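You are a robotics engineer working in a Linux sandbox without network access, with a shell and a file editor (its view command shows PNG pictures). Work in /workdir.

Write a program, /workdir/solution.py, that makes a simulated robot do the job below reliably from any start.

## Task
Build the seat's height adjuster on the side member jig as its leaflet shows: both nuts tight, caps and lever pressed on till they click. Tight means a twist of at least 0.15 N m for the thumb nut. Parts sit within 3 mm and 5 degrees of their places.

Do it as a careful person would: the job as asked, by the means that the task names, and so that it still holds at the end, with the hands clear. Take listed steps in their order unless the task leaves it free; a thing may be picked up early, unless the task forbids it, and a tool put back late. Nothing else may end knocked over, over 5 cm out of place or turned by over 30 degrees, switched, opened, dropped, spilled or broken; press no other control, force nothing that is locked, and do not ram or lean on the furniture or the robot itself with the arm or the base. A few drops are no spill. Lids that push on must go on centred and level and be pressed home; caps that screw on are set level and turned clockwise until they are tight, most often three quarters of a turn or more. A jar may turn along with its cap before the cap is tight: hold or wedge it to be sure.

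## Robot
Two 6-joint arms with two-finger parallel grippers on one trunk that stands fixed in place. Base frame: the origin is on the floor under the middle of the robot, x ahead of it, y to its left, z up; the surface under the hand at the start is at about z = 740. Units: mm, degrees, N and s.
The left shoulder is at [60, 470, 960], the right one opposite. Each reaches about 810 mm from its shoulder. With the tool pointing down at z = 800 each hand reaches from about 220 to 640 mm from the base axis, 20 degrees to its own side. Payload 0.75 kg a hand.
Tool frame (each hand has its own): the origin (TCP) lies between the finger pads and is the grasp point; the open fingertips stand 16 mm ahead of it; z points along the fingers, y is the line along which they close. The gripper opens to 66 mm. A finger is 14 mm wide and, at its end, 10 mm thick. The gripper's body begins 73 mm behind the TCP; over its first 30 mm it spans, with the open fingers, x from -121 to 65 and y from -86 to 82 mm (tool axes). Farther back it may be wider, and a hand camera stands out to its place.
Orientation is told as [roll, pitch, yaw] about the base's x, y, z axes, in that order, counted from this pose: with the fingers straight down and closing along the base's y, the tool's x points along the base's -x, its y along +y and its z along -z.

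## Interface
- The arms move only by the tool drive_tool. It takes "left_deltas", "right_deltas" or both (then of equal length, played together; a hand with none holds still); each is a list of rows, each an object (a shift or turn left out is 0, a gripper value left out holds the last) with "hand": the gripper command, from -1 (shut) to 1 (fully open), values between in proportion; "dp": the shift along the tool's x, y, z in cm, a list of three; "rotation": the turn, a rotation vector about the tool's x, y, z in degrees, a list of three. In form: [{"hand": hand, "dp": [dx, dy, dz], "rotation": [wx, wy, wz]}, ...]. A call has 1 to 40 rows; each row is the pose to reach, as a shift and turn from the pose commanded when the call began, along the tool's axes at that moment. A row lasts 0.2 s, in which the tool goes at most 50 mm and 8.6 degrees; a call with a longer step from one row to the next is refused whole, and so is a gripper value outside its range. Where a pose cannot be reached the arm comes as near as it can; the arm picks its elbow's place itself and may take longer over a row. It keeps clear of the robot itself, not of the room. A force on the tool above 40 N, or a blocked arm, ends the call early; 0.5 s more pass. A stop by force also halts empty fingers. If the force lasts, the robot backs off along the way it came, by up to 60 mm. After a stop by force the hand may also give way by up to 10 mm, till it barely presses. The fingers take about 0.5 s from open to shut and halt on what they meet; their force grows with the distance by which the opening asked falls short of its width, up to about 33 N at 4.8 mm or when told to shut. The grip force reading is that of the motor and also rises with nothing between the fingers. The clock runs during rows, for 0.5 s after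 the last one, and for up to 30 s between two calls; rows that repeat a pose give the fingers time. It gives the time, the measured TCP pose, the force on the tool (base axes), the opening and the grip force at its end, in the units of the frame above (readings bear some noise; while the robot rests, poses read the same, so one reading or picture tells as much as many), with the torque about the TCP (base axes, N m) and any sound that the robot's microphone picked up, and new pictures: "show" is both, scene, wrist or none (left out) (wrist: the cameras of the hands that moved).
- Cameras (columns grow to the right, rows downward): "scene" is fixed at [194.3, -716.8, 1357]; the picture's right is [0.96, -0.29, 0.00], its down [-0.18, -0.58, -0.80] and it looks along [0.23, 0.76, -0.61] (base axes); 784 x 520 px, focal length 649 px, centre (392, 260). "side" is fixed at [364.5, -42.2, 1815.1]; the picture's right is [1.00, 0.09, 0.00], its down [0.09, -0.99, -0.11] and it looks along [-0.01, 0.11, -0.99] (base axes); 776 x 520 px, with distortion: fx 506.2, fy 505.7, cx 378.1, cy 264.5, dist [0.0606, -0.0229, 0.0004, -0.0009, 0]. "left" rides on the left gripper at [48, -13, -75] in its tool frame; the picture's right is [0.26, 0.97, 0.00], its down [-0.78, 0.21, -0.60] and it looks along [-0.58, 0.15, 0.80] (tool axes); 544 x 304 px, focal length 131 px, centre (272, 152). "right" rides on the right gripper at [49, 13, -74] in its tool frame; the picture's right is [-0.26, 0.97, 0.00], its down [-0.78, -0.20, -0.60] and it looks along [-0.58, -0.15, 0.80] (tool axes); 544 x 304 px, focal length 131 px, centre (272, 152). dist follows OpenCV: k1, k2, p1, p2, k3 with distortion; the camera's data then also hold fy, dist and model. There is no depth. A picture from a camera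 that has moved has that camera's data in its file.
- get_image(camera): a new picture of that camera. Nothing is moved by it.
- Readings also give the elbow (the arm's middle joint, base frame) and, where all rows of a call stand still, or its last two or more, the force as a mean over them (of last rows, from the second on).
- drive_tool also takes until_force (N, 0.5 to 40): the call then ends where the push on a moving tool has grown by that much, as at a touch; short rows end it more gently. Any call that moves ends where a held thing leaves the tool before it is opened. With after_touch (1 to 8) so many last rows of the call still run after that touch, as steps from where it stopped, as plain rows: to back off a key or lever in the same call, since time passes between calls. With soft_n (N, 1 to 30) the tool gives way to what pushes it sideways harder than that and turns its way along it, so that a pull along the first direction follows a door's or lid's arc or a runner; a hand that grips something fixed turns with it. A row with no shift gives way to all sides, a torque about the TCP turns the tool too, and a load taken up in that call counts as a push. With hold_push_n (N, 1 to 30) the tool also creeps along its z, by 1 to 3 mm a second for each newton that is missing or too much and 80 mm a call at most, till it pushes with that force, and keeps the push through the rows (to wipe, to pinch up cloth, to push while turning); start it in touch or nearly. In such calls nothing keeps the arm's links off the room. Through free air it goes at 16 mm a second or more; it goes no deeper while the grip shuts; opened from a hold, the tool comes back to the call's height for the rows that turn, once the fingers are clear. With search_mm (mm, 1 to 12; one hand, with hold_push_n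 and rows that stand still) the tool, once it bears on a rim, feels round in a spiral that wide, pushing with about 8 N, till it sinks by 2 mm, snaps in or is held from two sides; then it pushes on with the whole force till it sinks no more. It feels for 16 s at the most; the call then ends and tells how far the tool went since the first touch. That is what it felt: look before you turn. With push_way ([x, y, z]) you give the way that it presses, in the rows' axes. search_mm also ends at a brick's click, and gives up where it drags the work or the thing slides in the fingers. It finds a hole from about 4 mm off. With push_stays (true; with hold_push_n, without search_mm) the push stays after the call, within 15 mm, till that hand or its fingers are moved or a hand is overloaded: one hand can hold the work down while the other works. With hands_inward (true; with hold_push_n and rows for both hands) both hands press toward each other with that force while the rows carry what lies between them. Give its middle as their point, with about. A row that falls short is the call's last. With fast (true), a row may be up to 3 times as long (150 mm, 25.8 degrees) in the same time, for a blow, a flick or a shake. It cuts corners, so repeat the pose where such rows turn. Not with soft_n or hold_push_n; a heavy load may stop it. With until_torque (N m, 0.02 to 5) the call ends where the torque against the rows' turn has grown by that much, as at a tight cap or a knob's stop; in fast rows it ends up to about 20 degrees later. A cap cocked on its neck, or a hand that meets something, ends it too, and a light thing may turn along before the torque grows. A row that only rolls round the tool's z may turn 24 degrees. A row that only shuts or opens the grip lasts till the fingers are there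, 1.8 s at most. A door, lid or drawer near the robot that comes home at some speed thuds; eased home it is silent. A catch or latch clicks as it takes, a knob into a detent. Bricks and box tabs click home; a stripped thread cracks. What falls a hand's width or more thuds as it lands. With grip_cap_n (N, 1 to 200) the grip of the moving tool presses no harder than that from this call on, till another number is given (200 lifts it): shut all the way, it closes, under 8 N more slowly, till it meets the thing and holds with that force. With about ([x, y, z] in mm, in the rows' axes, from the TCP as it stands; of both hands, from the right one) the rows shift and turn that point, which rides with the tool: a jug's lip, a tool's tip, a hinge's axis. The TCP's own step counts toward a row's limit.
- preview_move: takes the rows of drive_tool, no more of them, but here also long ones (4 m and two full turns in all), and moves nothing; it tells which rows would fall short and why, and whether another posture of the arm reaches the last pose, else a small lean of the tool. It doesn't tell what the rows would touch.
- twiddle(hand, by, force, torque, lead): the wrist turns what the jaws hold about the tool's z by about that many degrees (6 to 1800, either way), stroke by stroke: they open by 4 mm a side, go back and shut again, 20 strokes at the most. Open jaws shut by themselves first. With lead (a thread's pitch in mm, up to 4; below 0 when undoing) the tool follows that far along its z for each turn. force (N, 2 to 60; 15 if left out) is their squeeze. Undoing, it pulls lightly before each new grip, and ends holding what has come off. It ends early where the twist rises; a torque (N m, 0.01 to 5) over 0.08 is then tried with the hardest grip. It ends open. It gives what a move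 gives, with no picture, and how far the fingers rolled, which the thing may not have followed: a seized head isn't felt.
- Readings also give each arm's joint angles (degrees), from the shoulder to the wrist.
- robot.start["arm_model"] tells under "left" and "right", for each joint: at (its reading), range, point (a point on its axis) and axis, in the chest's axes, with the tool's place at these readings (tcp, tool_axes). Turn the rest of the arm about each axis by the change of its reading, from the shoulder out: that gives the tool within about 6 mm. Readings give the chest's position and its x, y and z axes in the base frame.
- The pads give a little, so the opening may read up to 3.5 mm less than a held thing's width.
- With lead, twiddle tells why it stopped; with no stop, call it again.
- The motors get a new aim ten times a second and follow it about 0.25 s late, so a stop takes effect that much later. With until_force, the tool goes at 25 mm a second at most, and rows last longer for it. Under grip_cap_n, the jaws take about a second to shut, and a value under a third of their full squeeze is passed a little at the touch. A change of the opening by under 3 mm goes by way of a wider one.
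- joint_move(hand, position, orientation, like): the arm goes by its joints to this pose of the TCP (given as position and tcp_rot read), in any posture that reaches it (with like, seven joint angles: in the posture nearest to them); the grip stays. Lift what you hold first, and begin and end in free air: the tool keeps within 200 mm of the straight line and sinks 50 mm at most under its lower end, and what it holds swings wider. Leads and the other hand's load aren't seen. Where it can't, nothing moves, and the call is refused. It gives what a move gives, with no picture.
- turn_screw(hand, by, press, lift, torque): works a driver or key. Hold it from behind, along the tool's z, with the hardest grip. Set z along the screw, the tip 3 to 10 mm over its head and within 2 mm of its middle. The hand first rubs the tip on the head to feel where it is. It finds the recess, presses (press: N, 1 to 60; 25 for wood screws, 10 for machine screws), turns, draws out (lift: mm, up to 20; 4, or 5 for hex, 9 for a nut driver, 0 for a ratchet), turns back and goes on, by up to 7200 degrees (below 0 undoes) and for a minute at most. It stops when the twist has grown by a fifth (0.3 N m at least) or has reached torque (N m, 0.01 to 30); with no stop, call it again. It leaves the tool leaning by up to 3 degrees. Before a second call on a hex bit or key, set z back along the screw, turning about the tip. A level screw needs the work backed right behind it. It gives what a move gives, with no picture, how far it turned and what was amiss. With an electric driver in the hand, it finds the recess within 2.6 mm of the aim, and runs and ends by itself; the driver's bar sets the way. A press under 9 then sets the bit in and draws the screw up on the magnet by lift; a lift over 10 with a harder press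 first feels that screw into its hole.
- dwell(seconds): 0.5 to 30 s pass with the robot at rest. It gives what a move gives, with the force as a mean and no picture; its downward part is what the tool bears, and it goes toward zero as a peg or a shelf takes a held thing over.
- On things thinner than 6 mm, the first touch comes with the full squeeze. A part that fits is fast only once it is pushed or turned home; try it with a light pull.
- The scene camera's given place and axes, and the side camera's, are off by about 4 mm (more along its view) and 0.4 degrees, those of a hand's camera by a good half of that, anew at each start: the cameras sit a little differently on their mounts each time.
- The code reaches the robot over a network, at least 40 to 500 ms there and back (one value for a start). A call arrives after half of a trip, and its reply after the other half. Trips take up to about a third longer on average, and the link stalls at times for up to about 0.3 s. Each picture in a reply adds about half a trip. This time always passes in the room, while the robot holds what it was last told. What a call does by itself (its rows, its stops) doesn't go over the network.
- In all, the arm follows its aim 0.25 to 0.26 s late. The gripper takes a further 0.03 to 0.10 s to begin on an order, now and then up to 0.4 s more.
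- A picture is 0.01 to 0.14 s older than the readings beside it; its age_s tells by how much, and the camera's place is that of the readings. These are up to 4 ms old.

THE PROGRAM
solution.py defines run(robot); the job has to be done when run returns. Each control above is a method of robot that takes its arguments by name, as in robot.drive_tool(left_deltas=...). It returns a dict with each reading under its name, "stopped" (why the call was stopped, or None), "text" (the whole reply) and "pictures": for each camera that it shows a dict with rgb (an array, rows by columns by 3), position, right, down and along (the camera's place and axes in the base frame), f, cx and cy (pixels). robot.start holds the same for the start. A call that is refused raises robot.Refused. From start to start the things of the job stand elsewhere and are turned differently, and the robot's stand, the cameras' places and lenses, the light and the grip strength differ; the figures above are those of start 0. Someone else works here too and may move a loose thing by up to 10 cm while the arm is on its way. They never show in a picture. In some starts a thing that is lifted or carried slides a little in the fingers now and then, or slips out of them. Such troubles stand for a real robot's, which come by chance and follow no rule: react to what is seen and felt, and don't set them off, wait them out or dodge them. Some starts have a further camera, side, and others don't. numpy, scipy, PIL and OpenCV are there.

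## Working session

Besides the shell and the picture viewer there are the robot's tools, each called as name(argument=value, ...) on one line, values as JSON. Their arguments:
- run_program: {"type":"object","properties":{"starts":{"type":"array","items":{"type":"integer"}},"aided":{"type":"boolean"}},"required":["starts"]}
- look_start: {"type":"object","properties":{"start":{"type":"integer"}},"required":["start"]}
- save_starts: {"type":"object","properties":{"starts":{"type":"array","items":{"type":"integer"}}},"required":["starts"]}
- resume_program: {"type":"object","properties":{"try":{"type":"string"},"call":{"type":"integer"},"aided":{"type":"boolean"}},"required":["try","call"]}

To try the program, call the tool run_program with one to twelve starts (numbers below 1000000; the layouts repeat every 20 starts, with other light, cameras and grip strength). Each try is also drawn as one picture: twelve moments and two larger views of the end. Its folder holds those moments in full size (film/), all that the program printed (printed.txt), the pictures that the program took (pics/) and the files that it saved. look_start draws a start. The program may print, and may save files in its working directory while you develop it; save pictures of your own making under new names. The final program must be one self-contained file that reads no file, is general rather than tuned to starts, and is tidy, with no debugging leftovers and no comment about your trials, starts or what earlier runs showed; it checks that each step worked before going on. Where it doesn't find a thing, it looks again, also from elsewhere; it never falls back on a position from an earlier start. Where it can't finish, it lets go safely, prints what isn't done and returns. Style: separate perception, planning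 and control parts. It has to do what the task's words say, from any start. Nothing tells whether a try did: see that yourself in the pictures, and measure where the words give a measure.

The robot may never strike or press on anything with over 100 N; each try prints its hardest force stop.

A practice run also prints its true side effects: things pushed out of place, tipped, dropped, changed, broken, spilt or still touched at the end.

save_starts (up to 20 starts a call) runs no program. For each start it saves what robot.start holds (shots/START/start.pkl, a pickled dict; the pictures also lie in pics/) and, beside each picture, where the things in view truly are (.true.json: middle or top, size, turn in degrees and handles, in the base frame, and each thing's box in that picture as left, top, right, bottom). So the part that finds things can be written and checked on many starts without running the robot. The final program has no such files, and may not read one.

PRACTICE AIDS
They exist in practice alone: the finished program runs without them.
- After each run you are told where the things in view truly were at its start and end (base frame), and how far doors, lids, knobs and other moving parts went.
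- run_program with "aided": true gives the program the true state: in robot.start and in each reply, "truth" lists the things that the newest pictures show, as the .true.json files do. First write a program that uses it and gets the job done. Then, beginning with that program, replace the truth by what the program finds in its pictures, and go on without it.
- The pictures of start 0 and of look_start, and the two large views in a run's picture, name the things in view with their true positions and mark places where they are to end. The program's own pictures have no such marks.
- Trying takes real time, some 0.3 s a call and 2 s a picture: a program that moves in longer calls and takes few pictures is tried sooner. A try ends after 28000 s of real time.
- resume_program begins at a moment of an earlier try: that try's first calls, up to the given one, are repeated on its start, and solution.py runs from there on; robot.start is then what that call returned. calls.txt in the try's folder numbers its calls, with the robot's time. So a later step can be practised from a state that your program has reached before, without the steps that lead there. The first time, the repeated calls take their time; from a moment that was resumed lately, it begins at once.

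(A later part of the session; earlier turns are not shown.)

```bash
cd /workdir; cat src/s4_plan.py
```

```text
# ======================================================================================
# Planning
# ======================================================================================

LONGEST_SPAN = 601.5
TRAVEL_Z = 832.0


def hand_pose(x, y, z, yaw=0.0, tilt=0.0):
    """The tool pointing down, turned by yaw, with its fingers tilted away from its camera."""
    return pose((x, y, z), turn((0, 0, yaw)) @ turn((0, -tilt, 0)) @ TOOL_DOWN)


def within_reach(kinematics, tool, span=LONGEST_SPAN):
    """The pose, drawn toward the shoulder at its height as far as needed."""
    wrist = kinematics.wrist(tool)
    excess = np.hypot(*wrist[:2]) - np.sqrt(span ** 2 - wrist[2] ** 2)
    return pose(np.r_[-max(0, excess) * unit(wrist[:2]), 0]) @ tool


def sweep(kinematics, start, goal, pace):
    """Joints from one posture to another; the wrist goes straight and a load stays level."""
    first, last = kinematics.tool(start), kinematics.tool(goal)
    change = last[:3, :3] @ first[:3, :3].T
    rough = (goal - start) @ (1, 0, 0, 0, 0, -1)
    spin = rough + wrapped(np.arctan2(change[1, 0] - change[0, 1], change[0, 0] + change[1, 1]) - rough)
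    rest = twist_between(level_pose(0, 0, 0, spin) @ first, last)[3:]
    turning = max(abs(goal - start)[3:].max(), abs(spin) + np.linalg.norm(rest))
    effort = max(np.linalg.norm(last[:3, 3] - first[:3, 3]) / pace, turning / (6 * DEG))
    count = int(1.5 + 1.2 * effort)
    path = []
    for time in np.arange(1, count) / count:
        share = time - 0.5 * np.sin(2 * np.pi * time) / (2 * np.pi)
        axes = turn((0, 0, share * spin)) @ first[:3, :3] @ turn(share * rest)
        wrist = (1 - share) * kinematics.wrist(first) + share * kinematics.wrist(last)
        path.append(kinematics.joints(
            pose(kinematics.shoulder + wrist + kinematics.hand * axes[:, 2], axes)))
    return path + [goal]


def strain(calibration, side, tools):
    """How awkward poses are for an arm; infinite where it can't take them."""
    joints = np.moveaxis(calibration.readings(side, tools), -1, 0) / DEG
    _, shoulder, elbow, forearm, pitch, roll = joints
    possible = ((shoulder < 79.5) & (elbow > 19) & (elbow < 145) & (abs(forearm) < 70)
                & (pitch > 28) & (pitch < 118) & (abs(roll) < 155))
    span = calibration.kinematics[side].longest_span * np.cos(elbow * DEG / 2)
    cost = ((np.maximum(span - 535, 0) / 28) ** 2 + (np.maximum(span - 585, 0) / 5) ** 2
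            + (forearm / 60) ** 2 + (roll / 200) ** 2)
    return np.where(possible, cost, np.inf)


def hand_points(gap):
    """Points on the fingers' ends at an opening, and on the rest of the hand, in the tool's frame."""
    def fingers(*sections):
        return [(x, sign * (gap / 2 + y), z) for z, back, front, thickness in sections
                for x in np.linspace(back, front, 3) for y in (0, thickness / 2, thickness)
                for sign in (1, -1)]

    ends = fingers((FINGERTIP_Z, -2, 8, 3), (13, -5, 9, 7), (6, -7, 11, 10), (-3, -10, 13, 13))
    body = fingers((-11, -12, 14, 16), (-20, -15, 16, 18), (-38, -22, 28, 42))
    body += [(x, y, -71) for x in (-27, 25) for y in np.linspace(-86, 86, 7)]
    body += [(x, y, -73) for x in (-121, -95, -60, 45, 65) for y in (-32, 0, 32)]
    return np.array(ends), np.array(body)


class Terrain:
    """How high things stand above the table, for keeping the hand clear of them.

    What was never seen as table is taken to rise away from the robot as the leaflet does.
    """
    PAD_TOP, SLOPE, SLIVER = 4.5, 2.0, 10.0
    STAND_EDGE, STAND_TOP = 188.0, 100.0
    HEADROOM, LOWEST_WAY = 13.0, 24.0

    def __init__(self, scene, without=None):
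        self.scene = scene
        self.table, pad = scene.ground(scene.loose)
        self.heights = np.where(pad & ~self.table, self.PAD_TOP, 0).astype(np.float32)
        for shape, at in scene.things(without):
            own = shape.height_at(scene.local(at))
            self.heights = np.maximum(self.heights, (own + at[2, 3] - TABLE_Z) * (own > 0))
        known = self.table | (self.heights > 0)
        known = cv2.morphologyEx(known.astype(np.uint8), cv2.MORPH_CLOSE, np.ones((5, 5))) > 0
        columns = np.arange(known.shape[1])
        last_known = np.maximum.accumulate(np.where(known, columns, -1), axis=1)
        depth = (columns - last_known) * (last_known >= 0) * scene.CELL
        self.heights = np.maximum(self.heights, self.SLOPE * depth * (depth > self.SLIVER))
        self.heights[scene.places[..., 0] < self.STAND_EDGE] = self.STAND_TOP
        self.grown = {margin: self.dilated(self.heights, margin) for margin in (2, 6, 16)}

    def dilated(self, heights, margin):
        size = 2 * round(margin / self.scene.CELL) + 1
        return cv2.dilate(heights.astype(np.float32),
                          cv2.getStructuringElement(cv2.MORPH_ELLIPSE, (size, size)))

    def at(self, grid, points):
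        cells = np.round((points[..., :2] - self.scene.places[0, 0]) / self.scene.CELL).astype(int)
        return grid[cells[..., 1].clip(0, grid.shape[0] - 1), cells[..., 0].clip(0, grid.shape[1] - 1)]

    def crowding(self, tools, gap):
        """A cost for coming near things with the hand; infinite where it would touch them."""
        cost = 0.0
        for points, margins in zip(hand_points(gap), ((2, 6), (6, 16))):
            places = points @ np.swapaxes(tools[..., :3, :3], -1, -2) + tools[..., None, :3, 3]
            for margin, price in zip(margins, (np.inf, 1.5)):
                room = places[..., 2] - TABLE_Z - self.at(self.grown[margin], places)
                cost = cost + np.where(room.min(-1) < 0, price, 0)
        return cost

    def props_up(self, part):
        """Whether a part that lies below the pins touches something on which it may lean."""
        foot, rim = part.pose[2, 3] - TABLE_Z, carry(part.pose, part.kind.shape.points)
        return foot < PIN_TOP and self.at(self.grown[2], rim).max() > foot + 3

    def leaves_room(self, shape, at):
        """Whether nothing stands above the foot of a shape, or close beside it."""
        return self.at(self.grown[6], carry(at, shape.points)).max() < at[2, 3] - TABLE_Z + 0.5

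    def route(self, tools, points, hand):
        """Lifts a way until these points of the tool clear everything; gives its corners.

        Between corners the wrist goes straight, a hand's length behind the tool.
        """
        places = points @ np.swapaxes(tools[:, :3, :3], 1, 2) + tools[:, None, :3, 3]
        floor = np.clip(self.at(self.grown[16], places) + self.HEADROOM, self.LOWEST_WAY, None)
        lifts = (TABLE_Z + floor - places[..., 2]).max(1).clip(0, 110)
        gone = np.r_[0, np.linalg.norm(np.diff(places[..., :2], axis=0), axis=2).mean(1).cumsum()]
        heights = (tools[:, 2, 3] + lifts - 0.7 * abs(gone[:, None] - gone)).max(1)
        corners, wrists = [0], heights - hand * tools[:, 2, 2]
        for last in range(2, len(tools)):
            ends, stretch = [corners[-1], last], slice(corners[-1], last)
            excess = np.interp(gone[stretch], gone[ends], wrists[ends]) - wrists[stretch]
            if excess.min() < -2 or excess.max() > 10:
                corners.append(last - 1)
        return [raised(tools[k], heights[k] - tools[k, 2, 3]) for k in corners + [-1]]

    def resting_places(self, kind):
        """Poses between the arms at which a part can be put down: on the table or on the jig."""
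        shape = kind.shape
        grid = np.mgrid[-140:140:4, -140:140:4].reshape(2, -1).T
        footprint = np.c_[grid, 0 * grid[:, 0]][shape.height_at(grid) > 0]
        spots = np.mgrid[250:560:15, -270:271:15].reshape(2, -1).T
        ledges = [(x, y, 0) for x in (-65, 0, 15, 30, 45, 60) for y in range(-105, 125, 15)]
        ledges = carry(self.scene.calibration.jig, ledges)[:, :2]
        edge = self.dilated(~self.table & (self.heights == 0), 30) > 0
        places = []
        for yaw in np.arange(0, kind.period or 0.1, 15 * DEG):
            at = level_pose(0, 0, 0, yaw) @ level_pose(*-shape.middle, 0)
            under = carry(at, footprint)[:, :2] + spots[:, None]
            free = (self.at(self.grown[16], under) == 0).all(1) & ~self.at(edge, under).any(1)
            places += [level_pose(*spot, TABLE_Z) @ at for spot in spots[free]]
            under = carry(at, footprint)[:, :2] + ledges[:, None]
            borne = (abs(self.at(self.heights, under) - MEMBER_TOP) < 0.5).mean(1)
            free = self.at(self.grown[6], under).max(1) < MEMBER_TOP + 0.5
            places += [level_pose(*spot, TABLE_Z + MEMBER_TOP) @ at
                       for spot in ledges[free & (borne > (0.8 if kind.period else 0.99))]]
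        return np.array(places).reshape(-1, 4, 4)


@dataclass
class Leg:
    """One pick and place. The hand's pose is given in the part's frame at either end."""
    cost: float
    side: str = ""
    width: float = 0.0
    picking: np.ndarray = None
    placing: np.ndarray = None
    spin: np.ndarray = None     # how the part is turned on its target
    rest: np.ndarray = None     # where it is put down for another grasp, if it must be
    sliding: bool = False       # whether it is slid there
    origin: np.ndarray = None   # where it lay
    becomes: Kind = None        # for a toppled part: how it will lie
    tip: np.ndarray = field(default_factory=pose)   # and how it is tipped up for that


def cheapest(*legs):
    return min(legs, key=lambda leg: leg.cost, default=Leg(np.inf))


class Planner:
    """Chooses how to take one part to its seat, by way of a resting place if need be."""
    TILTS = np.array([0, 3, 6, 9, 12, 15, 18, 24, 30, 35, 40, 44, -8, -16, -24]) * DEG
    FARTHEST_BACK = -31 * DEG
    AWKWARD_TILT, AWKWARD_ROLLING = 16 * DEG, 9 * DEG
    PICK_PLAY, PLACE_PLAY = 15.0, 8.0       # a cramped pick makes do with the smaller
    SLIDING, REGRASP, CRAMPED, SPARE, ROUNDABOUT = 2.0, 5.0, 12.0, 25.0, 30.0

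    def __init__(self, scene, part, grips=None, failures=0):
        """After failures the prices are shuffled, so that other grasps get their turn."""
        self.scene, self.calibration, self.part = scene, scene.calibration, part
        self.terrain, kind = Terrain(scene, part), part.kind
        tilts = np.r_[self.TILTS, self.FARTHEST_BACK] if kind.righted else self.TILTS
        grasps = [(*grip, tilt, grip in kind.spares)
                  for grip in grips or kind.grips + kind.spares for tilt in tilts]
        x, y, heights, yaws, self.widths, tilts, spare = np.transpose(grasps)
        self.hands = np.array([self.hand(*grasp) for grasp in zip(x, y, heights, yaws * DEG, tilts)])
        self.prices = ((tilts / self.AWKWARD_TILT) ** 2 + 0.1 * heights + self.SPARE * spare
                       + 0.04 * np.hypot(x - kind.balance[0], y - kind.balance[1])
                       + np.random.default_rng(failures).random(len(grasps)) * max(0, failures - 1))
        self.rolling_prices = (tilts / self.AWKWARD_ROLLING) ** 2 * (kind is NUT)
        self.seat_prices = np.minimum(self.rolling_prices, self.REGRASP)
        self.drop = max(0, 1 - heights.min())
        self.spins = self.ways = kind.spins
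        self.way_prices = np.zeros(len(self.spins))
        if kind.large and part.pose[2, 3] > TABLE_Z + 3:
            rolls = np.array([0, 4, -4, 8, -8, 12, -12])
            self.ways = np.array([pose(axes=turn((roll * DEG, 0, 0))) for roll in rolls])
            self.way_prices = abs(rolls) * 0.5

    @staticmethod
    def hand(x, y, height, yaw, tilt):
        """The hand that pinches at x, y with the lower corner of its fingertips at that height."""
        pinch = 1.0 + 3.0 * max(tilt, 0) / (30 * DEG)
        dip = max((7.8 - pinch) * np.sin(tilt), (-1.8 - pinch) * np.sin(tilt))
        return hand_pose(x, y, height + dip, yaw, tilt) @ pose((-pinch, 0, -FINGERTIP_Z))

    def costs(self, side, at, ways, rise, play=None):
        """The cost of each grasp, taken each way round, at poses of the part.

        With the fingers' play given, nearness to other things is counted too.
        """
        tools = at[..., None, None, :, :] @ ways[:, None] @ self.hands
        cost = np.maximum(strain(self.calibration, side, tools),
                          strain(self.calibration, side, raised(tools, rise))) + self.prices / 2
        for width in set(self.widths) if play else ():
            chosen = np.isfinite(cost) & (self.widths == width)
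            cost[chosen] += np.min([self.terrain.crowding(tools[chosen], min(width + each, 66))
                                    + self.CRAMPED * (each < play)
                                    for each in {play, self.PLACE_PLAY}], axis=0)
        return cost

    def leg(self, start, ways, way_prices, goal, rise, end_prices=0.0):
        legs = []
        for side in SIDES:
            picks = self.costs(side, start, ways, 15, self.PICK_PLAY) + way_prices[:, None]
            places = self.costs(side, goal, self.spins, rise, self.PLACE_PLAY)
            totals = picks.min(0) + places.min(0) + end_prices
            best = totals.argmin()
            hand = self.hands[best]
            legs.append(Leg(totals[best], side, self.widths[best],
                            ways[picks[:, best].argmin()] @ hand, hand,
                            self.spins[places[:, best].argmin()]))
        return cheapest(*legs)

    def level_leg(self, start, goal, rise, end_prices=0.0):
        return self.leg(start, self.spins, np.zeros(len(self.spins)), goal, rise, end_prices)

    def in_place(self):
        """The best grasp for a part that is to stay where it is."""
        return self.level_leg(self.part.pose, self.part.pose, 15, self.rolling_prices)

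    def lifting(self, start, goal, rise):
        """The next leg through the air, toward a goal that is entered from `rise` above it."""
        best = self.leg(start, self.ways, self.way_prices, goal, rise, self.seat_prices)
        if best.cost > self.REGRASP + 1:
            best = cheapest(best, self.by_resting_place(start, goal, rise, best.cost))
        return best

    def first_leg(self, goal, rise):
        """The next leg toward a goal; a part that lies far off may first be slid nearer."""
        part = self.part
        best = self.lifting(part.pose, goal, rise)
        moved_on_pad = part.pose[2, 3] > TABLE_Z + 5 and self.scene.pad.any()
        for slide in () if moved_on_pad or part.pose[2, 2] < 0.998 else part.kind.slides:
            rest = part.pose @ slide
            if self.terrain.leaves_room(part.kind.shape, rest):
                leg = Planner(self.scene, part, part.kind.tugs).level_leg(part.pose, rest, 15)
                leg.cost = leg.cost / 2 + self.SLIDING + self.lifting(rest, goal, rise).cost
                best = cheapest(best, replace(leg, rest=rest, sliding=True))
        return best

    def nearest_rest(self, leg, tool):
        """Ends a leg at an easy resting place near a pose of the tool, else at its origin.

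        A part that is to lie on its side is laid so that the hand can right it from there.
        """
        kind = leg.becomes or self.part.kind
        rests = self.terrain.resting_places(kind)
        if self.part.kind.righted:
            rests = rests[rests[:, 2, 3] == TABLE_Z]
        hand = leg.tip @ leg.placing
        hands = [raised(hand, max(0, 1 - carry(hand, hand_points(leg.width)[0])[:, 2].min()))]
        if kind.righted:
            hands.append(self.hand(*kind.grips[0][:3], np.pi, self.TILTS.max()))
        tools = rests[:, None, None] @ kind.spins[:, None] @ np.array(hands)
        costs = (strain(self.calibration, leg.side, raised(tools, 15)).sum(-1)
                 + np.linalg.norm(tools[..., 0, :3, 3] - tool[:3, 3], axis=-1) / 100
                 + np.linalg.norm(tools[..., 0, :3, :3] - tool[:3, :3], axis=(-2, -1)))
        for index in np.argsort(costs, axis=None)[:3000]:
            rest, spin = np.unravel_index(index, costs.shape)
            if np.isfinite(costs[rest, spin]) and not np.any(self.terrain.crowding(
                    tools[rest, spin], leg.width + self.PLACE_PLAY)):
                leg.rest, leg.spin = rests[rest], kind.spins[spin]
                return
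        leg.rest, leg.spin = leg.origin, leg.picking @ inverse(leg.placing)

    def righting(self):
        """The leg that tips a toppled part back, far enough for it to fall the rest of the way.

        The hand leans one way to grip it and the other way to set it down. Where it cannot lean
        far enough, the part is only laid better.
        """
        kind, legs = self.part.kind, []
        leans = np.arctan2(-self.hands[:, 0, 2], -self.hands[:, 2, 2])
        angles = leans + np.where(self.hands[:, 0, 0] > 0, -self.FARTHEST_BACK, self.TILTS.max())
        left = abs(kind.tipping - angles)
        enough = (left < 30 * DEG) & (abs(self.hands[:, 1, 1]) > 0.9)
        for side in SIDES:
            picks = self.costs(side, self.part.pose, self.ways, 15, self.PICK_PLAY)
            picks += np.where(enough, left / (2 * DEG), 25)
            way, best = np.unravel_index(picks.argmin(), picks.shape)
            leg = Leg(picks[way, best], side, self.widths[best], self.ways[way] @ self.hands[best],
                      self.hands[best])
            if enough[best]:
                middle = kind.righted.shape.top / 2 + 7.5 * np.sin(left[best])
                leg.tip = (pose((0, 0, middle), turn((0, -angles[best], 0)))
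                           @ pose((0, 0, -kind.shape.top / 2)))
                leg.becomes = kind.righted
            self.nearest_rest(leg, self.part.pose @ leg.picking)
            legs += [leg] * (leg.rest is not None)
        return cheapest(*legs)

    def by_resting_place(self, start, goal, rise, limit):
        """The leg to the best place for a new grasp, which may be the first of two such places."""
        rests = self.terrain.resting_places(self.part.kind)
        picks, places, holds = [], [], []
        for side in SIDES:
            picks.append(self.costs(side, start, self.ways, 15, self.PICK_PLAY))
            places.append(self.costs(side, goal, self.spins, rise, self.PLACE_PLAY) + self.seat_prices)
            holds.append(np.vstack([self.costs(side, batch, self.spins, 15).min(1)
                                    for batch in np.array_split(rests, 1 + len(rests) // 500)]))
        holds = np.hstack(holds)
        there = (holds + (np.hstack(picks) + self.way_prices[:, None]).min(0)).min(1)
        onward = (holds + np.hstack(places).min(0)).min(1)
        roundabout = (holds + (holds + onward[:, None]).min(0, initial=np.inf)).min(1) + self.ROUNDABOUT
        moves = np.linalg.norm((rests - start) @ (30, 0, 0, 1), axis=1)
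        detours = self.REGRASP + np.where(moves > 8, moves / 400, np.inf)
        best, bounds = Leg(np.inf), there + np.minimum(onward, roundabout) + detours
        for index in np.argsort(bounds)[:200]:
            if bounds[index] >= min(limit, best.cost):
                break
            rest = rests[index]
            leg = self.leg(start, self.ways, self.way_prices, raised(rest, self.drop), 15)
            after = self.level_leg(rest, goal, rise, self.seat_prices)
            if np.isinf(after.cost):
                after = self.level_leg(rest, rest, 15, roundabout[index])
            cramped = self.terrain.crowding(rest @ after.picking, after.width + self.PICK_PLAY)
            leg.cost, leg.rest = leg.cost + after.cost + 2 * cramped + detours[index], rest
            best = cheapest(best, leg)
        return best
```

```bash
cd /workdir; cat src/s7_hand.py
```

```text
@dataclass
class Load:
    """A part in a hand; `held` is its pose in the tool's frame."""
    arm: Arm
    part: Part
    leg: Leg
    held: np.ndarray
    pushed: bool = False    # against something, so that it may have slid up between the fingers

    @property
    def pose(self):
        return self.arm.tool @ self.held

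    def height_over(self, goal):
        return self.pose[2, 3] - goal[2, 3]

    def tool_for(self, goal, height=0.0):
        return raised(goal, height) @ inverse(self.held)


class Handler:
    """Picks parts up and sets them down, watching them with the hand's camera."""
    SLIDES = [pose(PINCH + (x, 0, z), turn((0, angle * DEG, 0))) @ pose(-PINCH)
              for x in (0, -4, 4) for z in (0, -4, 4, 8) for angle in (0, -7, 7, -14, 14, -22, 22)]

    def __init__(self, rig, scene):
        self.rig, self.scene, self.load = rig, scene, None

    def find(self, part, view):
        """Takes in a view from above; gives the part as it is known then."""
        self.scene.update(view)
        near = [each for each in self.scene.loose_of(part.kind)
                if np.linalg.norm((each.pose - part.pose)[:3, 3]) < 8]
        if not near:
            raise Trouble(f"the {part.kind.name} is not where it was")
        return self.recognise(near[0], view, part.kind, part.pose, FROM_ABOVE)

    def recognise(self, part, view, kind, before, postures):
        """Refits a part, and makes sure that it lies the way for which its grasp was planned."""
        if (part := self.scene.refit(part, view, postures)) is None:
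            raise Trouble(f"the {kind.name} is not where it was")
        turned = wrapped(yaw_of(part.pose) - yaw_of(before))
        if kind.period:
            part.turn_by(level_pose(0, 0, 0, -kind.period * round(turned / kind.period)))
        ahead, _, upright = (part.pose * before)[:3, :3].sum(0)
        if part.kind is not kind or (kind.period and (ahead < 0.95 or upright < 0.994)):
            raise Trouble(f"the {kind.name} does not lie as it seemed to")
        return part

    def confirm(self, part, view):
        if not self.scene.track(part, view):
            self.scene.loose.remove(part)
            raise Trouble(f"the {part.kind.name} is not where it was")

    @staticmethod
    def opening_for(part, leg, terrain):
        """The widest opening for which there is room round a part."""
        for play, rise in ((Planner.PICK_PLAY, 1.5), (Planner.PLACE_PLAY, 3)):
            opening = min(66, leg.width + play)
            if np.isfinite(terrain.crowding(raised(part.pose @ leg.picking, rise), opening - 2)):
                return opening
        raise Trouble(f"something has come in the way of the {part.kind.name}")

    def pick(self, part, leg):
        """Grips a part."""
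        arm, hand = self.rig.use(leg.side), leg.picking
        tool = part.pose @ hand
        overhead = pose(-30 * unit(tool[:3, 0] * (1, 1, 0))) @ tool
        arm.move(arm.aloft(arm.tool), arm.aloft(overhead), gap=66)
        part = self.find(part, arm.look())
        terrain = Terrain(self.scene, part)
        opening = self.opening_for(part, leg, terrain)
        askew = part.kind is NUT and part.agreement < 0.8 and terrain.props_up(part)
        hover = raised(part.pose @ hand, part.kind.shape.top - carry(hand, PINCH)[2] + 8)
        arm.move(arm.aloft(hover), raised(hover, 12), hover, gap=opening)
        if part.kind in FROM_ASLANT:
            part = self.recognise(part, arm.look(), part.kind, part.pose, FROM_ASLANT)
        else:
            self.confirm(part, arm.look())
        tool = part.pose @ hand
        arm.approach(raised(tool, 4.5 * (part.kind is BUSH)), [PINCH], 1.5, 1.1)
        if part.kind is BUSH:       # half shut, the fingertips find their depth on its flange
            note('bush at', (carry(arm.tool, PINCH) - carry(tool, PINCH)))
            arm.open(leg.width + 4.5)
            note('half shut', (carry(arm.tool, PINCH) - carry(tool, PINCH)), arm.gap)
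            arm.lower(max(0.5, (arm.tool - tool)[2, 3] + 1.2))
            note('flange', (carry(arm.tool, PINCH) - carry(part.pose @ hand, PINCH)), arm.gap, arm.force)
        arm.grip(arm.FIRM if part.kind.period else arm.GENTLE)
        if arm.gap > leg.width + 1:
            arm.grip()
        if abs(arm.gap + 1.2 - leg.width) > 3.5:
            raise Trouble(f"the fingers missed the {part.kind.name}")
        closing = arm.tool[:3, 1]
        miss = (carry(arm.tool, PINCH) - carry(part.pose @ hand, PINCH)) @ closing
        part.pose = pose(miss * closing * (1, 1, 0)) @ part.pose
        leg.origin = part.pose
        part.turn_by(hand @ inverse(leg.placing))
        part.loosen((0.6, 0.6, 0.2), 1.5)
        self.confirm(part, arm.look())
        self.scene.vacate(part)
        self.load = Load(arm, part, leg, inverse(arm.tool) @ part.pose)
        if askew:
            raise Trouble(f"the {part.kind.name} seems to lie askew")
        return self.load

    def watch(self, load):
        """Sees how a part lies in the hand, where it may have slid; gives the view."""
        view, part, before = load.arm.look(), load.part, load.part.agreement
        part.pose = load.pose
        part.loosen(0.3, 1.5)
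        if not self.scene.track(part, view) or part.agreement < before - 0.15:
            highest = np.inf if load.pushed else load.pose[2, 3] + 1.5
            guesses = [load.arm.tool @ slide @ load.held for slide in self.SLIDES]
            best = self.scene.best_fit(part.kind, [at for at in guesses if at[2, 3] < highest],
                                       view, 1.5, 3)
            note('SLID?', before, part.agreement, best.agreement, twist_between(load.pose, best.pose) / (1, 1, 1, DEG, DEG, DEG))
            if best.agreement > max(part.agreement + 0.12, 0.5) and best.pose[2, 3] < highest:
                part.pose, part.doubt, part.agreement = best.pose, best.doubt, best.agreement
            elif part.agreement < 0.35:
                raise Trouble(f"the {part.kind.name} is not seen in the hand")
        load.held = inverse(load.arm.tool) @ part.pose
        return view

    def carry_over(self, load, hover):
        """Takes the load to a pose of the tool, no higher than is needed."""
        arm, kind = load.arm, load.part.kind
        underside = carry(load.held, kind.shape.points * (1, 1, 0) - (0, 0, kind.sag))
        points = np.vstack([underside, *hand_points(arm.gap)])
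        way = arm.way_to(raised(hover, 8))
        corners = Terrain(self.scene).route(way, points, arm.kinematics.hand)
        note('route', *[np.round(carry(each, PINCH) - (0, 0, TABLE_Z)) for each in corners])
        arm.move(corners[0], *corners, hover, pace=10 if kind.sag else 26)

    def let_go(self, load):
        load.arm.open(min(66, load.leg.width + Planner.PLACE_PLAY))
        self.load = None

    @staticmethod
    def withdraw(arm, part):
        arm.move(raised(arm.tool, part.kind.shape.top + 12), pace=15)

    def leave(self, load):
        """Lets go of the load at its resting place, and notes that it lies there."""
        leg = load.leg
        place, kind = load.pose @ inverse(leg.tip), leg.becomes or load.part.kind
        self.let_go(load)
        part = Part(kind, level_pose(*place[:2, 3], leg.rest[2, 3], yaw_of(place) * (kind.period > 0)))
        part.loosen((2, 2, 0.6), (0.1, 0.1, 3))
        self.scene.loose.append(part)
        self.withdraw(load.arm, part)

    def slide(self, load):
        """Draws the load along its support, taking no more than the weight off it."""
        load.arm.move(load.tool_for(load.leg.rest, 1), pace=6)
        note('slid', twist_between(load.leg.rest, load.pose) / (1, 1, 1, DEG, DEG, DEG), load.arm.force)
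        self.leave(load)

    def put_down(self, load):
        """Sets the load on its resting place, or lets it go just above if the fingers reach lower."""
        arm, leg = load.arm, load.leg
        goal = leg.rest @ leg.spin @ leg.tip
        tips = carry(load.tool_for(goal), hand_points(arm.gap)[0])[:, 2].min()
        goal = raised(goal, max(0, leg.rest[2, 3] + 1 - tips))
        self.carry_over(load, load.tool_for(goal, 12))
        with suppress(Trouble):
            self.watch(load)
        arm.move(load.tool_for(goal, 3), pace=8)
        arm.lower(load.height_over(goal) + 1)
        self.leave(load)

    def free_hand(self, seat):
        """Empties and lifts the hand after trouble: a part stays on its seat, or is put down."""
        arm, load, self.load = self.rig.active, self.load, None
        if (load and arm.holding and not load.leg.sliding
                and not seat.takes(load.pose, self.rig.calibration.jig, play=9)):
            Planner(self.scene, load.part).nearest_rest(load.leg, arm.tool)
            self.put_down(load)
            return
        if arm.opening < arm.gap + 5:
            arm.open(min(66, arm.gap + 9))
        arm.move(raised(arm.tool, 25), arm.aloft(raised(arm.tool, 25)), pace=15)


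class Fitter:
    """Mounts a part on one seat, and checks that it sits right and holds."""
    LEAD, STROKE, TIGHT, STEEPEST = 1.25, 150 * DEG, 0.21, 17 * DEG
    FEELERS = ((0, 0), (0, 0), (1.1, 0), (-1.1, 0), (0, 1.1), (0, -1.1), (0, 0), (2, 0), (-2, 0))

    def __init__(self, handler, seat):
        self.handler, self.rig, self.scene, self.seat = handler, handler.rig, handler.scene, seat
        self.rig.clicked, self.tight, self.turn_left = False, False, None
        self.stroke, self.visited = self.STROKE, False
        self.place = self.rig.calibration.jig @ seat.pose

    @property
    def fast(self):
        return self.rig.clicked if self.seat.pressed else self.tight or self.seat.kind is not NUT

    def holds(self, at):
        return self.seat.takes(at, self.rig.calibration.jig)

    # ---- with the part in the hand

    def line_up(self, load, height, tolerance, aside=(0, 0)):
        """Brings the load's holes just over their pins, or a little aside; gives its goal as seen."""
        self.place = self.scene.jig_as_seen(self.handler.watch(load), load.part) @ self.seat.pose
        spin, period = yaw_of(inverse(self.place) @ load.pose), self.seat.kind.period
        goal = self.place @ level_pose(0, 0, 0, period * round(spin / period) if period else spin)
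        note('miss', twist_between(goal, load.pose) / (1, 1, 1, DEG, DEG, DEG), 'held', load.held[:3, 3])
        tool = load.tool_for(goal, height + 2.5)
        load.arm.approach(pose(tool[:3, :2] @ aside * (1, 1, 0)) @ tool,
                          carry(load.held, self.seat.kind.holes), tolerance, 1.8)
        note('entry', (load.pose - goal)[:3, 3])
        return goal

    def sink(self, load, goal, height, enough):
        """Lowers the load toward a height over its goal; tells whether it got low enough."""
        for _ in range(2):
            if load.height_over(goal) > enough and not self.rig.clicked:
                load.arm.lower(load.height_over(goal) - height)
                load.pushed = True
        return self.rig.clicked or load.height_over(goal) <= enough

    def thread(self, load):
        """Lowers a part over its pins until it rests; feels round for them if it lands on top."""
        arm, seat, jammed = load.arm, self.seat, False
        entered = max(seat.entry - 2.5, (seat.entry + seat.rest) / 2)
        if not self.holds(load.pose):
            self.handler.carry_over(load, load.tool_for(self.place @ load.leg.spin, seat.clear + 9))
            if seat.clear > seat.entry:
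                self.line_up(load, seat.clear, 1.5)
        if not seat.kind.period:
            arm.grip()
        for aside in self.FEELERS:
            goal = self.line_up(load, seat.entry, 0.65, aside)
            on = self.sink(load, goal, max(seat.entry - 6, seat.rest - 1.5), entered)
            note('in', (load.pose - goal)[:3, 3], arm.force)
            if on and self.holds(load.pose):
                self.sink(load, goal, seat.rest - 1.5, seat.rest + 1.2)
                note('down', (load.pose - goal)[:3, 3], arm.force, self.rig.clicked)
                down = load.height_over(goal) < seat.rest + 4
                if self.rig.clicked or not seat.pressed or jammed or down and self.holds(load.pose):
                    return
                jammed = True
            arm.move(raised(arm.tool, seat.entry + 6 - load.height_over(goal)), pace=7)
        arm.move(raised(arm.tool, seat.clear - seat.entry + 5), pace=7)
        raise Trouble(f"the {seat.name} would not go on")

    def press(self, arm, *forces):
        """Presses down harder and harder, until there is a click."""
        for force in forces:
            if not self.rig.clicked:
                arm.push(force)
                note('push', force, carry(arm.tool, PINCH) - self.place[:3, 3], arm.force, self.rig.clicked)

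    def screw(self, load):
        """Runs a nut down its stud, stroke by stroke, until the fingers slip on it.

        A tilted hand pries at the nut except near the roll with which it came, so the last
        strokes are short ones about that roll, and all are shorter after an interruption.
        """
        arm, tool, firm = load.arm, load.arm.tool, 0
        level, slant = arm.joints[5], np.linalg.norm(tool[:2, 2])
        tool = pose(self.place[:3, 3] - carry(tool, (0, 0, FINGERTIP_Z - 5)) + (0, 0, 5)) @ tool
        note('span', np.linalg.norm(arm.kinematics.wrist(tool)), 'level', level / DEG, 'slant', slant / DEG, 'left', self.turn_left / DEG)
        stroke, self.stroke = self.stroke, max(40 * DEG, 0.6 * self.stroke)
        if self.turn_left > 2 * stroke and level < self.STROKE:
            arm.roll_to(min(level + stroke, self.STROKE))
            self.turn_left -= arm.joints[5] - level
        for _ in range(40):
            half = np.clip(self.turn_left / 2, 30 * DEG, stroke)
            middle = np.clip(level, half - self.STROKE, self.STROKE - half)
            arm.hold(raised(tool, max(2 + (25 if half > 35 * DEG else 19) * slant, 4,
                                      4 + self.LEAD * self.turn_left / (2 * np.pi))))
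            self.handler.let_go(load)
            arm.roll_to(middle - half)
            note('  return', half / DEG, carry(arm.tool, PINCH) - self.place[:3, 3], arm.force)
            arm.grip()
            twists, near_end = [], self.turn_left < 90 * DEG
            self.turn_left -= 2 * half
            for share in (-0.25, 0.15, 0.55, 0.9) if near_end else (1,):
                arm.roll_to(middle + share * half)
                twists.append(arm.twist)
                if abs(arm.gap + 1.5 - load.leg.width) > 4:
                    raise Trouble("the fingers slid off the nut")
            note('  twists', np.array(twists), arm.force)
            firm += near_end and np.mean(twists) > 0.6 * self.TIGHT
            if firm > 3 or firm > 1 and max(twists) > self.TIGHT:
                self.tight = True
                return
        raise Trouble("the nut did not get tight")

    def start_nut(self, load):
        """Screws a nut on; a steeply tilted hand only starts it, and leaves it for a new grasp."""
        arm, per_mm = load.arm, 2 * np.pi / self.LEAD
        if self.holds(load.pose):
            if self.turn_left is None:
                self.turn_left = per_mm * max(0, load.height_over(self.place) - 1.5)
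            arm.grip()
            arm.push(8)
            return self.screw(load)
        self.thread(load)
        self.turn_left = per_mm * (self.seat.rest - 0.3)
        if np.linalg.norm(arm.tool[:2, 2]) < self.STEEPEST:
            return self.screw(load)
        arm.roll_to(arm.joints[5] + 40 * DEG)
        self.turn_left -= 40 * DEG
        return None

    def fit(self, load):
        """Mounts a part that is in the hand, and draws the hand away."""
        self.visited = True
        if self.seat.kind is NUT:
            self.start_nut(load)
        else:
            self.thread(load)
        if self.seat.pressed:
            self.press(load.arm, 10, 15)
        self.handler.let_go(load)
        self.handler.withdraw(load.arm, load.part)

    # ---- with the hand empty

    def look_at_seat(self, ahead):
        """Looks down at the seat from the arm's own side, with it so far ahead of the camera."""
        arm, (x, y, z) = self.rig.active, self.place[:3, 3]
        way = unit((self.place[:3, 3] - arm.kinematics.shoulder) * (1, 1, 0))
        tool = hand_pose(x, y, z + 45, np.arctan2(way[1], way[0]))
        arm.move(arm.aloft(arm.tool), arm.aloft(pose((48 - ahead) * way) @ tool), gap=66)
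        return arm.look()

    def part_in(self, view, thorough):
        """The part as this view shows it on the seat, or None; and whether it sits right."""
        seat, kind = self.seat, self.seat.kind
        place = self.scene.jig_as_seen(view) @ seat.pose if thorough else self.place
        guesses = [place]
        if thorough:
            guesses += [raised(place, height) for height in np.arange(3, seat.clear + 1, 3)]
        if thorough and seat.kind.stored:
            guesses += [raised(place, abs(lift) / 2) @ pose(axes=turn((0, lift / 100, 0)))
                        for lift in (-14, -7, 7, 14)]
        part = self.scene.best_fit(kind, guesses, view, (1, 1, 2), 2, favour=0.06)
        misses = carry(part.pose, kind.holes) - carry(place, kind.holes)
        turned = np.linalg.norm(twist_between(place, part.pose)[3:])
        note('SEATED', seat.name, thorough, part.agreement, *misses, turned / DEG, self.rig.reply['t'])
        if (part.agreement < (0.6 if thorough else 0.45) or part.coloured(view) < 0.3
                or not self.holds(part.pose)):
            return None, False
        return part, np.linalg.norm(misses, axis=1).max() < 3.2 and turned < 5 * DEG

    def inspect(self, trusted):
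        """Gives the part on the seat, or None, and whether it sits right.

        The view from where the hand is will do if the fitting went well, though not for a
        link, either end of which may have caught on its collar.
        """
        if trusted and not self.seat.kind.stored:
            part, right = self.part_in(self.rig.active.look(), thorough=False)
            if right:
                return part, True
        findings = [self.part_in(self.look_at_seat(ahead), thorough=True) for ahead in (70, 20)]
        findings = [(part, right) for part, right in findings if part]
        return min(findings, key=lambda finding: finding[1], default=(None, False))

    def press_home(self, part):
        """Presses on a part with the fingertips, right over its pin."""
        leg = Planner(self.scene, part, part.kind.pushes).in_place()
        if np.isinf(leg.cost):
            return
        arm, tool = self.rig.use(leg.side), part.pose @ leg.picking
        arm.move(arm.aloft(arm.tool), arm.aloft(raised(tool, 16)), raised(tool, 12), gap=leg.width)
        arm.approach(raised(tool, 5), [PINCH], 1.2, 1.5)
        arm.lower(5)
        self.press(arm, 12, 18, 24, 27)
        self.handler.withdraw(arm, part)

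    def settle(self, trusted):
        """Tells whether the seat is filled for good; a part that is only on it counts as loose."""
        part, right = self.inspect(trusted)
        if part and self.seat.pressed and not self.fast:
            self.press_home(part)
            part, right = self.inspect(trusted=False)
        if right and self.fast:
            part.pose = self.rig.calibration.jig @ self.seat.pose
            self.scene.mounted.append(part)
            return True
        if part:
            self.scene.loose.append(part)
        return False
```

```bash
cd /workdir; cat src/s8_job.py src/s6_survey.py
```

```text
# ======================================================================================
# The job
# ======================================================================================

@dataclass
class Seat:
    """Where a part belongs in the jig's frame, and from how far above it is put there."""
    kind: Kind
    name: str
    pose: np.ndarray
    clear: float            # its foot is above the pins here
    entry: float = None     # the close fit begins here
    rest: float = 0.0       # it lies here before it is pressed or screwed home
    pressed: bool = False

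    def __post_init__(self):
        self.entry = self.entry or self.clear

    def takes(self, at, jig, play=3.5):
        """Whether a part with this pose is on the seat's pins."""
        misses = carry(at, self.kind.holes) - carry(jig @ self.pose, self.kind.holes)[:, None]
        return ((np.linalg.norm(misses[..., :2], axis=2) < play)
                & (misses[..., 2] < self.clear)).any(0).all()


def link_seat(kind, name, first, second):
    (x, y), (dx, dy) = np.add(first, second) / 2, np.subtract(second, first)
    return Seat(kind, name, level_pose(x, y, MEMBER_TOP + 2.3, np.arctan2(dy, dx)), 17.7, 7.7)


PINS = {"rear pivot": REAR_PIN, "front pivot": FRONT_PIN,
        "rear rail pin": REAR_RAIL_PIN, "front rail pin": FRONT_RAIL_PIN}
SHAFT = (30, -18)
BUSH_SEATS = [Seat(BUSH, f"bush on the {name}", level_pose(*PINS[name], MEMBER_TOP), 20)
              for name in ("rear pivot", "front pivot")]
LINK_SEATS = [link_seat(TOOTHED_LINK, "toothed link", REAR_PIN, REAR_RAIL_PIN),
              link_seat(FRONT_LINK, "front link", FRONT_PIN, FRONT_RAIL_PIN)]
CAP_SEATS = [Seat(CAP, f"cap on the {name}", level_pose(*pin, MEMBER_TOP + 10), 10, pressed=True)
             for name, pin in PINS.items()]
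RATCHET_SEAT = Seat(RATCHET, "ratchet unit", level_pose(*SHAFT, MEMBER_TOP), 40)
NUT_SEATS = [Seat(NUT, f"nut on the {name} stud", level_pose(*stud, MEMBER_TOP + 29.7), 10.3, rest=7.4)
             for name, stud in zip(("far", "near"), STUDS)]
LEVER_SEAT = Seat(LEVER, "lever", level_pose(*SHAFT, MEMBER_TOP + 30, np.pi / 2), 10.7, pressed=True)
HUB_SEAT = Seat(HUB_CAP, "hub cap", level_pose(*SHAFT, MEMBER_TOP + 41.5), 3.5, pressed=True)
SEATS = [*BUSH_SEATS, *LINK_SEATS, *CAP_SEATS, RATCHET_SEAT, *NUT_SEATS, LEVER_SEAT, HUB_SEAT]


class Job:
    """Fills the seats in the leaflet's order."""
    TRIES = 24

    def __init__(self, robot):
        self.rig = Rig(robot)
        self.scene = Scene(self.rig.calibration)
        self.surveyor = Surveyor(self.rig, self.scene)
        self.handler = Handler(self.rig, self.scene)
        self.to_do = list(SEATS)
        self.last_seen, self.failures = np.array([400, 0, TABLE_Z]), 0

    def lacks(self, kind):
        return len(self.scene.loose_of(kind)) < sum(seat.kind is kind for seat in self.to_do)

    def choose(self, seat):
        """The part that is easiest to take to a seat, and the first leg of its way."""
        jig, options = self.rig.calibration.jig, []
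        for part in self.scene.loose_of(seat.kind):
            planner = Planner(self.scene, part, failures=self.failures)
            if part.kind.righted:
                options.append((part, planner.righting()))
            elif seat.takes(part.pose, jig):
                options = [(part, planner.in_place())]
                break
            else:
                options.append((part, planner.first_leg(jig @ seat.pose, seat.clear + 5)))
        part, leg = min(options, key=lambda option: option[1].cost)
        self.last_seen = part.middle
        if np.isinf(leg.cost):
            self.scene.loose.remove(part)       # it is looked for afresh
            raise Trouble(f"no grasp takes the {seat.name} to its place")
        note(seat.name, leg.side, 'cost', leg.cost, 'tilt', np.arccos(-leg.picking[2, 2]) / DEG, leg.rest is not None, part.middle, 'w', leg.width, leg.becomes is not None, 'slide' * leg.sliding)
        return part, leg

    def attempt(self, fitter):
        """One pick and place; tells whether the seat is filled after it."""
        seat = fitter.seat
        for kind in (*KINDS, seat.kind) if self.failures > 2 else (seat.kind,):
            if self.lacks(kind):
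                self.surveyor.search(kind, self.last_seen)
        part, leg = self.choose(seat)
        load = self.handler.pick(part, leg)
        if leg.sliding:
            self.handler.slide(load)
        elif leg.rest is not None:
            self.handler.put_down(load)
        else:
            fitter.fit(load)
            return fitter.settle(trusted=True)
        return False

    def recover(self, fitter):
        """Frees the hand after trouble; tells whether the seat is filled all the same."""
        if self.handler.load:
            self.last_seen = carry(self.rig.active.tool, PINCH)
        self.handler.free_hand(fitter.seat)
        return fitter.visited and self.lacks(fitter.seat.kind) and fitter.settle(trusted=False)

    def mount(self, seat):
        fitter = Fitter(self.handler, seat)
        step, self.failures = self.attempt, 0
        for _ in range(self.TRIES):
            try:
                if step(fitter):
                    return
                step = self.attempt
            except Hopeless:
                raise
            except Trouble as trouble:
                print(f"{seat.name}: {trouble}")
                note('TROUBLE', trouble, self.rig.reply['t'])
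                step, self.failures = self.recover, self.failures + 1
        raise Trouble(f"the {seat.name} was given up")

    def work(self):
        self.surveyor.survey()
        while self.to_do:
            self.mount(self.to_do[0])
            self.to_do.pop(0)

    def finish(self):
        """Lets go, takes the hands clear and tells how things stand."""
        if self.to_do:
            with suppress(Trouble):
                self.handler.free_hand(self.to_do[0])
        for arm in self.rig.arms.values():
            if not arm.parked:
                with suppress(Trouble):
                    arm.park()
        if self.to_do:
            print("Not done:", ", ".join(seat.name for seat in self.to_do))
        else:
            print("The height adjuster is built.")


class Surveyor:
    """Takes the hand cameras round to calibrate the arms and to find the parts."""
    LOOKOUTS = ((420, 70, 950), (380, -30, 970), (400, 170, 970), (440, 20, 1000))
    JIG_VIEWS = ((10, 60, 900, -20, 0), (-30, -20, 870, -75, 0), (-10, 40, 860, -50, 20),
                 (20, 60, 850, 50, 0))
    TABLE_VIEWS = ((330, 90, 930, 0), (330, 300, 930, 0), (530, 300, 940, 0), (520, 110, 930, 12))

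    def __init__(self, rig, scene):
        self.rig, self.scene, self.calibration = rig, scene, rig.calibration

    def fit_jig(self, view, reaches):
        expected, covariance = self.calibration.expect(view.side, view.joints)
        into = inverse(self.calibration.place_camera(view))
        others = [(shape, into @ at) for shape, at in self.scene.things()[1:]]
        return view.fit(JIG, expected, covariance, reaches, others)

    def sight_jig(self, view, anywhere=False):
        """Adds what a view shows of the jig to the calibration; it may be sought all over the view."""
        fit = self.fit_jig(view, (8, 6, 4, 3, 2, 1.5))
        if anywhere and fit.agreement < 0.8:
            other = first_jig_fit(view, *self.calibration.expect(view.side, view.joints))
            if other.seen > 300 and other.agreement > fit.agreement:
                fit = other
        note('   sight', fit.seen, fit.agreement)
        if fit.agreement > 0.7 and fit.seen > 100:
            self.calibration.add(view.side, view.joints, fit)
            self.calibration.place_camera(view)

    def sight_fingers(self, view):
        expected, covariance = self.calibration.expect(view.side)
        fingers = Fingers(view.gap)
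        fits = [view.fit(fingers, expected, covariance, (6, 4, 3, 2, 1.5),
                         first=twisted(expected, np.array([x, y, 0, 0, 0, 0.0])))
                for x in (0, -3, 3) for y in (0, -3, 3)]
        fit = max(fits, key=lambda each: each.agreement)
        if fit.agreement > 0.8:
            self.calibration.add(view.side, None, fit)
        return fit.agreement > 0.8

    def calibrate(self, arm):
        """Finds the jig with one arm and looks at it from several sides, until the views agree."""
        for x, y, z in self.LOOKOUTS:
            arm.move(hand_pose(x, y * arm.sign, z, 15 * DEG * arm.sign), gap=66)
            lookout = arm.look()
            rough = first_jig_fit(lookout, *self.calibration.expect(arm.side, lookout.joints))
            if rough.agreement < 0.6:
                continue
            views, (jig_x, jig_y, _) = [], (lookout.camera @ rough.pose)[:3, 3]
            for x, y, z, yaw, tilt in self.JIG_VIEWS:
                arm.move(hand_pose(jig_x + x, jig_y + y * arm.sign, z, yaw * DEG * arm.sign, tilt * DEG))
                views.append(arm.look())
                self.sight_jig(views[-1], anywhere=True)
            views.insert(0, lookout)
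            fits = [(view.joints, self.fit_jig(view, (6, 4, 3, 2, 1.5))) for view in views]
            agreeing = [(joints, fit) for joints, fit in fits if fit.agreement > 0.68]
            note('calibrated', arm.side, rough.seen, rough.agreement, *[fit.agreement for _, fit in fits])
            self.calibration.forget(arm.side)
            for joints, fit in agreeing:
                self.calibration.add(arm.side, joints, fit)
            if len(agreeing) >= len(views) - 1 and sum(map(self.sight_fingers, views[:3])):
                return views
            self.calibration.forget(arm.side)
        raise Trouble(f"the jig was not made out with the {arm.side} hand's camera")

    def scan(self, arm, shift=(0, 0), yaw=0.0):
        """Looks over the arm's half of the table."""
        views, jig_y = [], self.calibration.jig[1, 3]
        for x, y, z, tilt in self.TABLE_VIEWS:
            arm.move(hand_pose(x + shift[0], jig_y + (y + shift[1]) * arm.sign, z,
                               yaw * arm.sign, tilt * DEG), gap=66)
            views.append(arm.look())
            if abs(y) < 200:
                self.sight_jig(views[-1])
        return views

    def search(self, kind, near):
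        """Looks for one more part of a kind: round a place first, then all over the table."""
        scene, views = self.scene, []
        known, look_harder = len(scene.loose_of(kind)), scene.locate if kind.large else scene.comb
        sides = sorted(SIDES, key=lambda side: np.linalg.norm(
            self.rig.arms[side].kinematics.shoulder - near))

        def found():
            return len(scene.loose_of(kind)) > known

        for x, y, yaw in ((-60, 0, 0), (-40, 70, -35), (-40, -70, 35), (40, 0, 0), (110, 0, 0)):
            arm = self.rig.use(sides[0])
            tool = hand_pose(np.clip(near[0] + x, 290, 560), near[1] + y, 870, yaw * DEG)
            arm.move(arm.aloft(arm.tool), tool, gap=66)
            views.append(arm.look())
            scene.update(views[-1])
            if found() and not kind.large:
                return
        look_harder(kind, views)
        for (x, y, yaw), side in product(((0, 0, 0), (-40, 90, 40), (30, -60, -30)), sides):
            if not found():
                views = self.scan(self.rig.use(side), (x, y), yaw * DEG)
                for view in views:
                    scene.update(view)
            if not found():
                look_harder(kind, views)
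        if not found():
            raise Hopeless(f"a {kind.name} is missing")

    def survey(self):
        views = []
        for side in SIDES:
            arm = self.rig.use(side)
            views += self.calibrate(arm) + self.scan(arm)
        for view in views:
            self.calibration.place_camera(view)
            self.scene.update(view)
```

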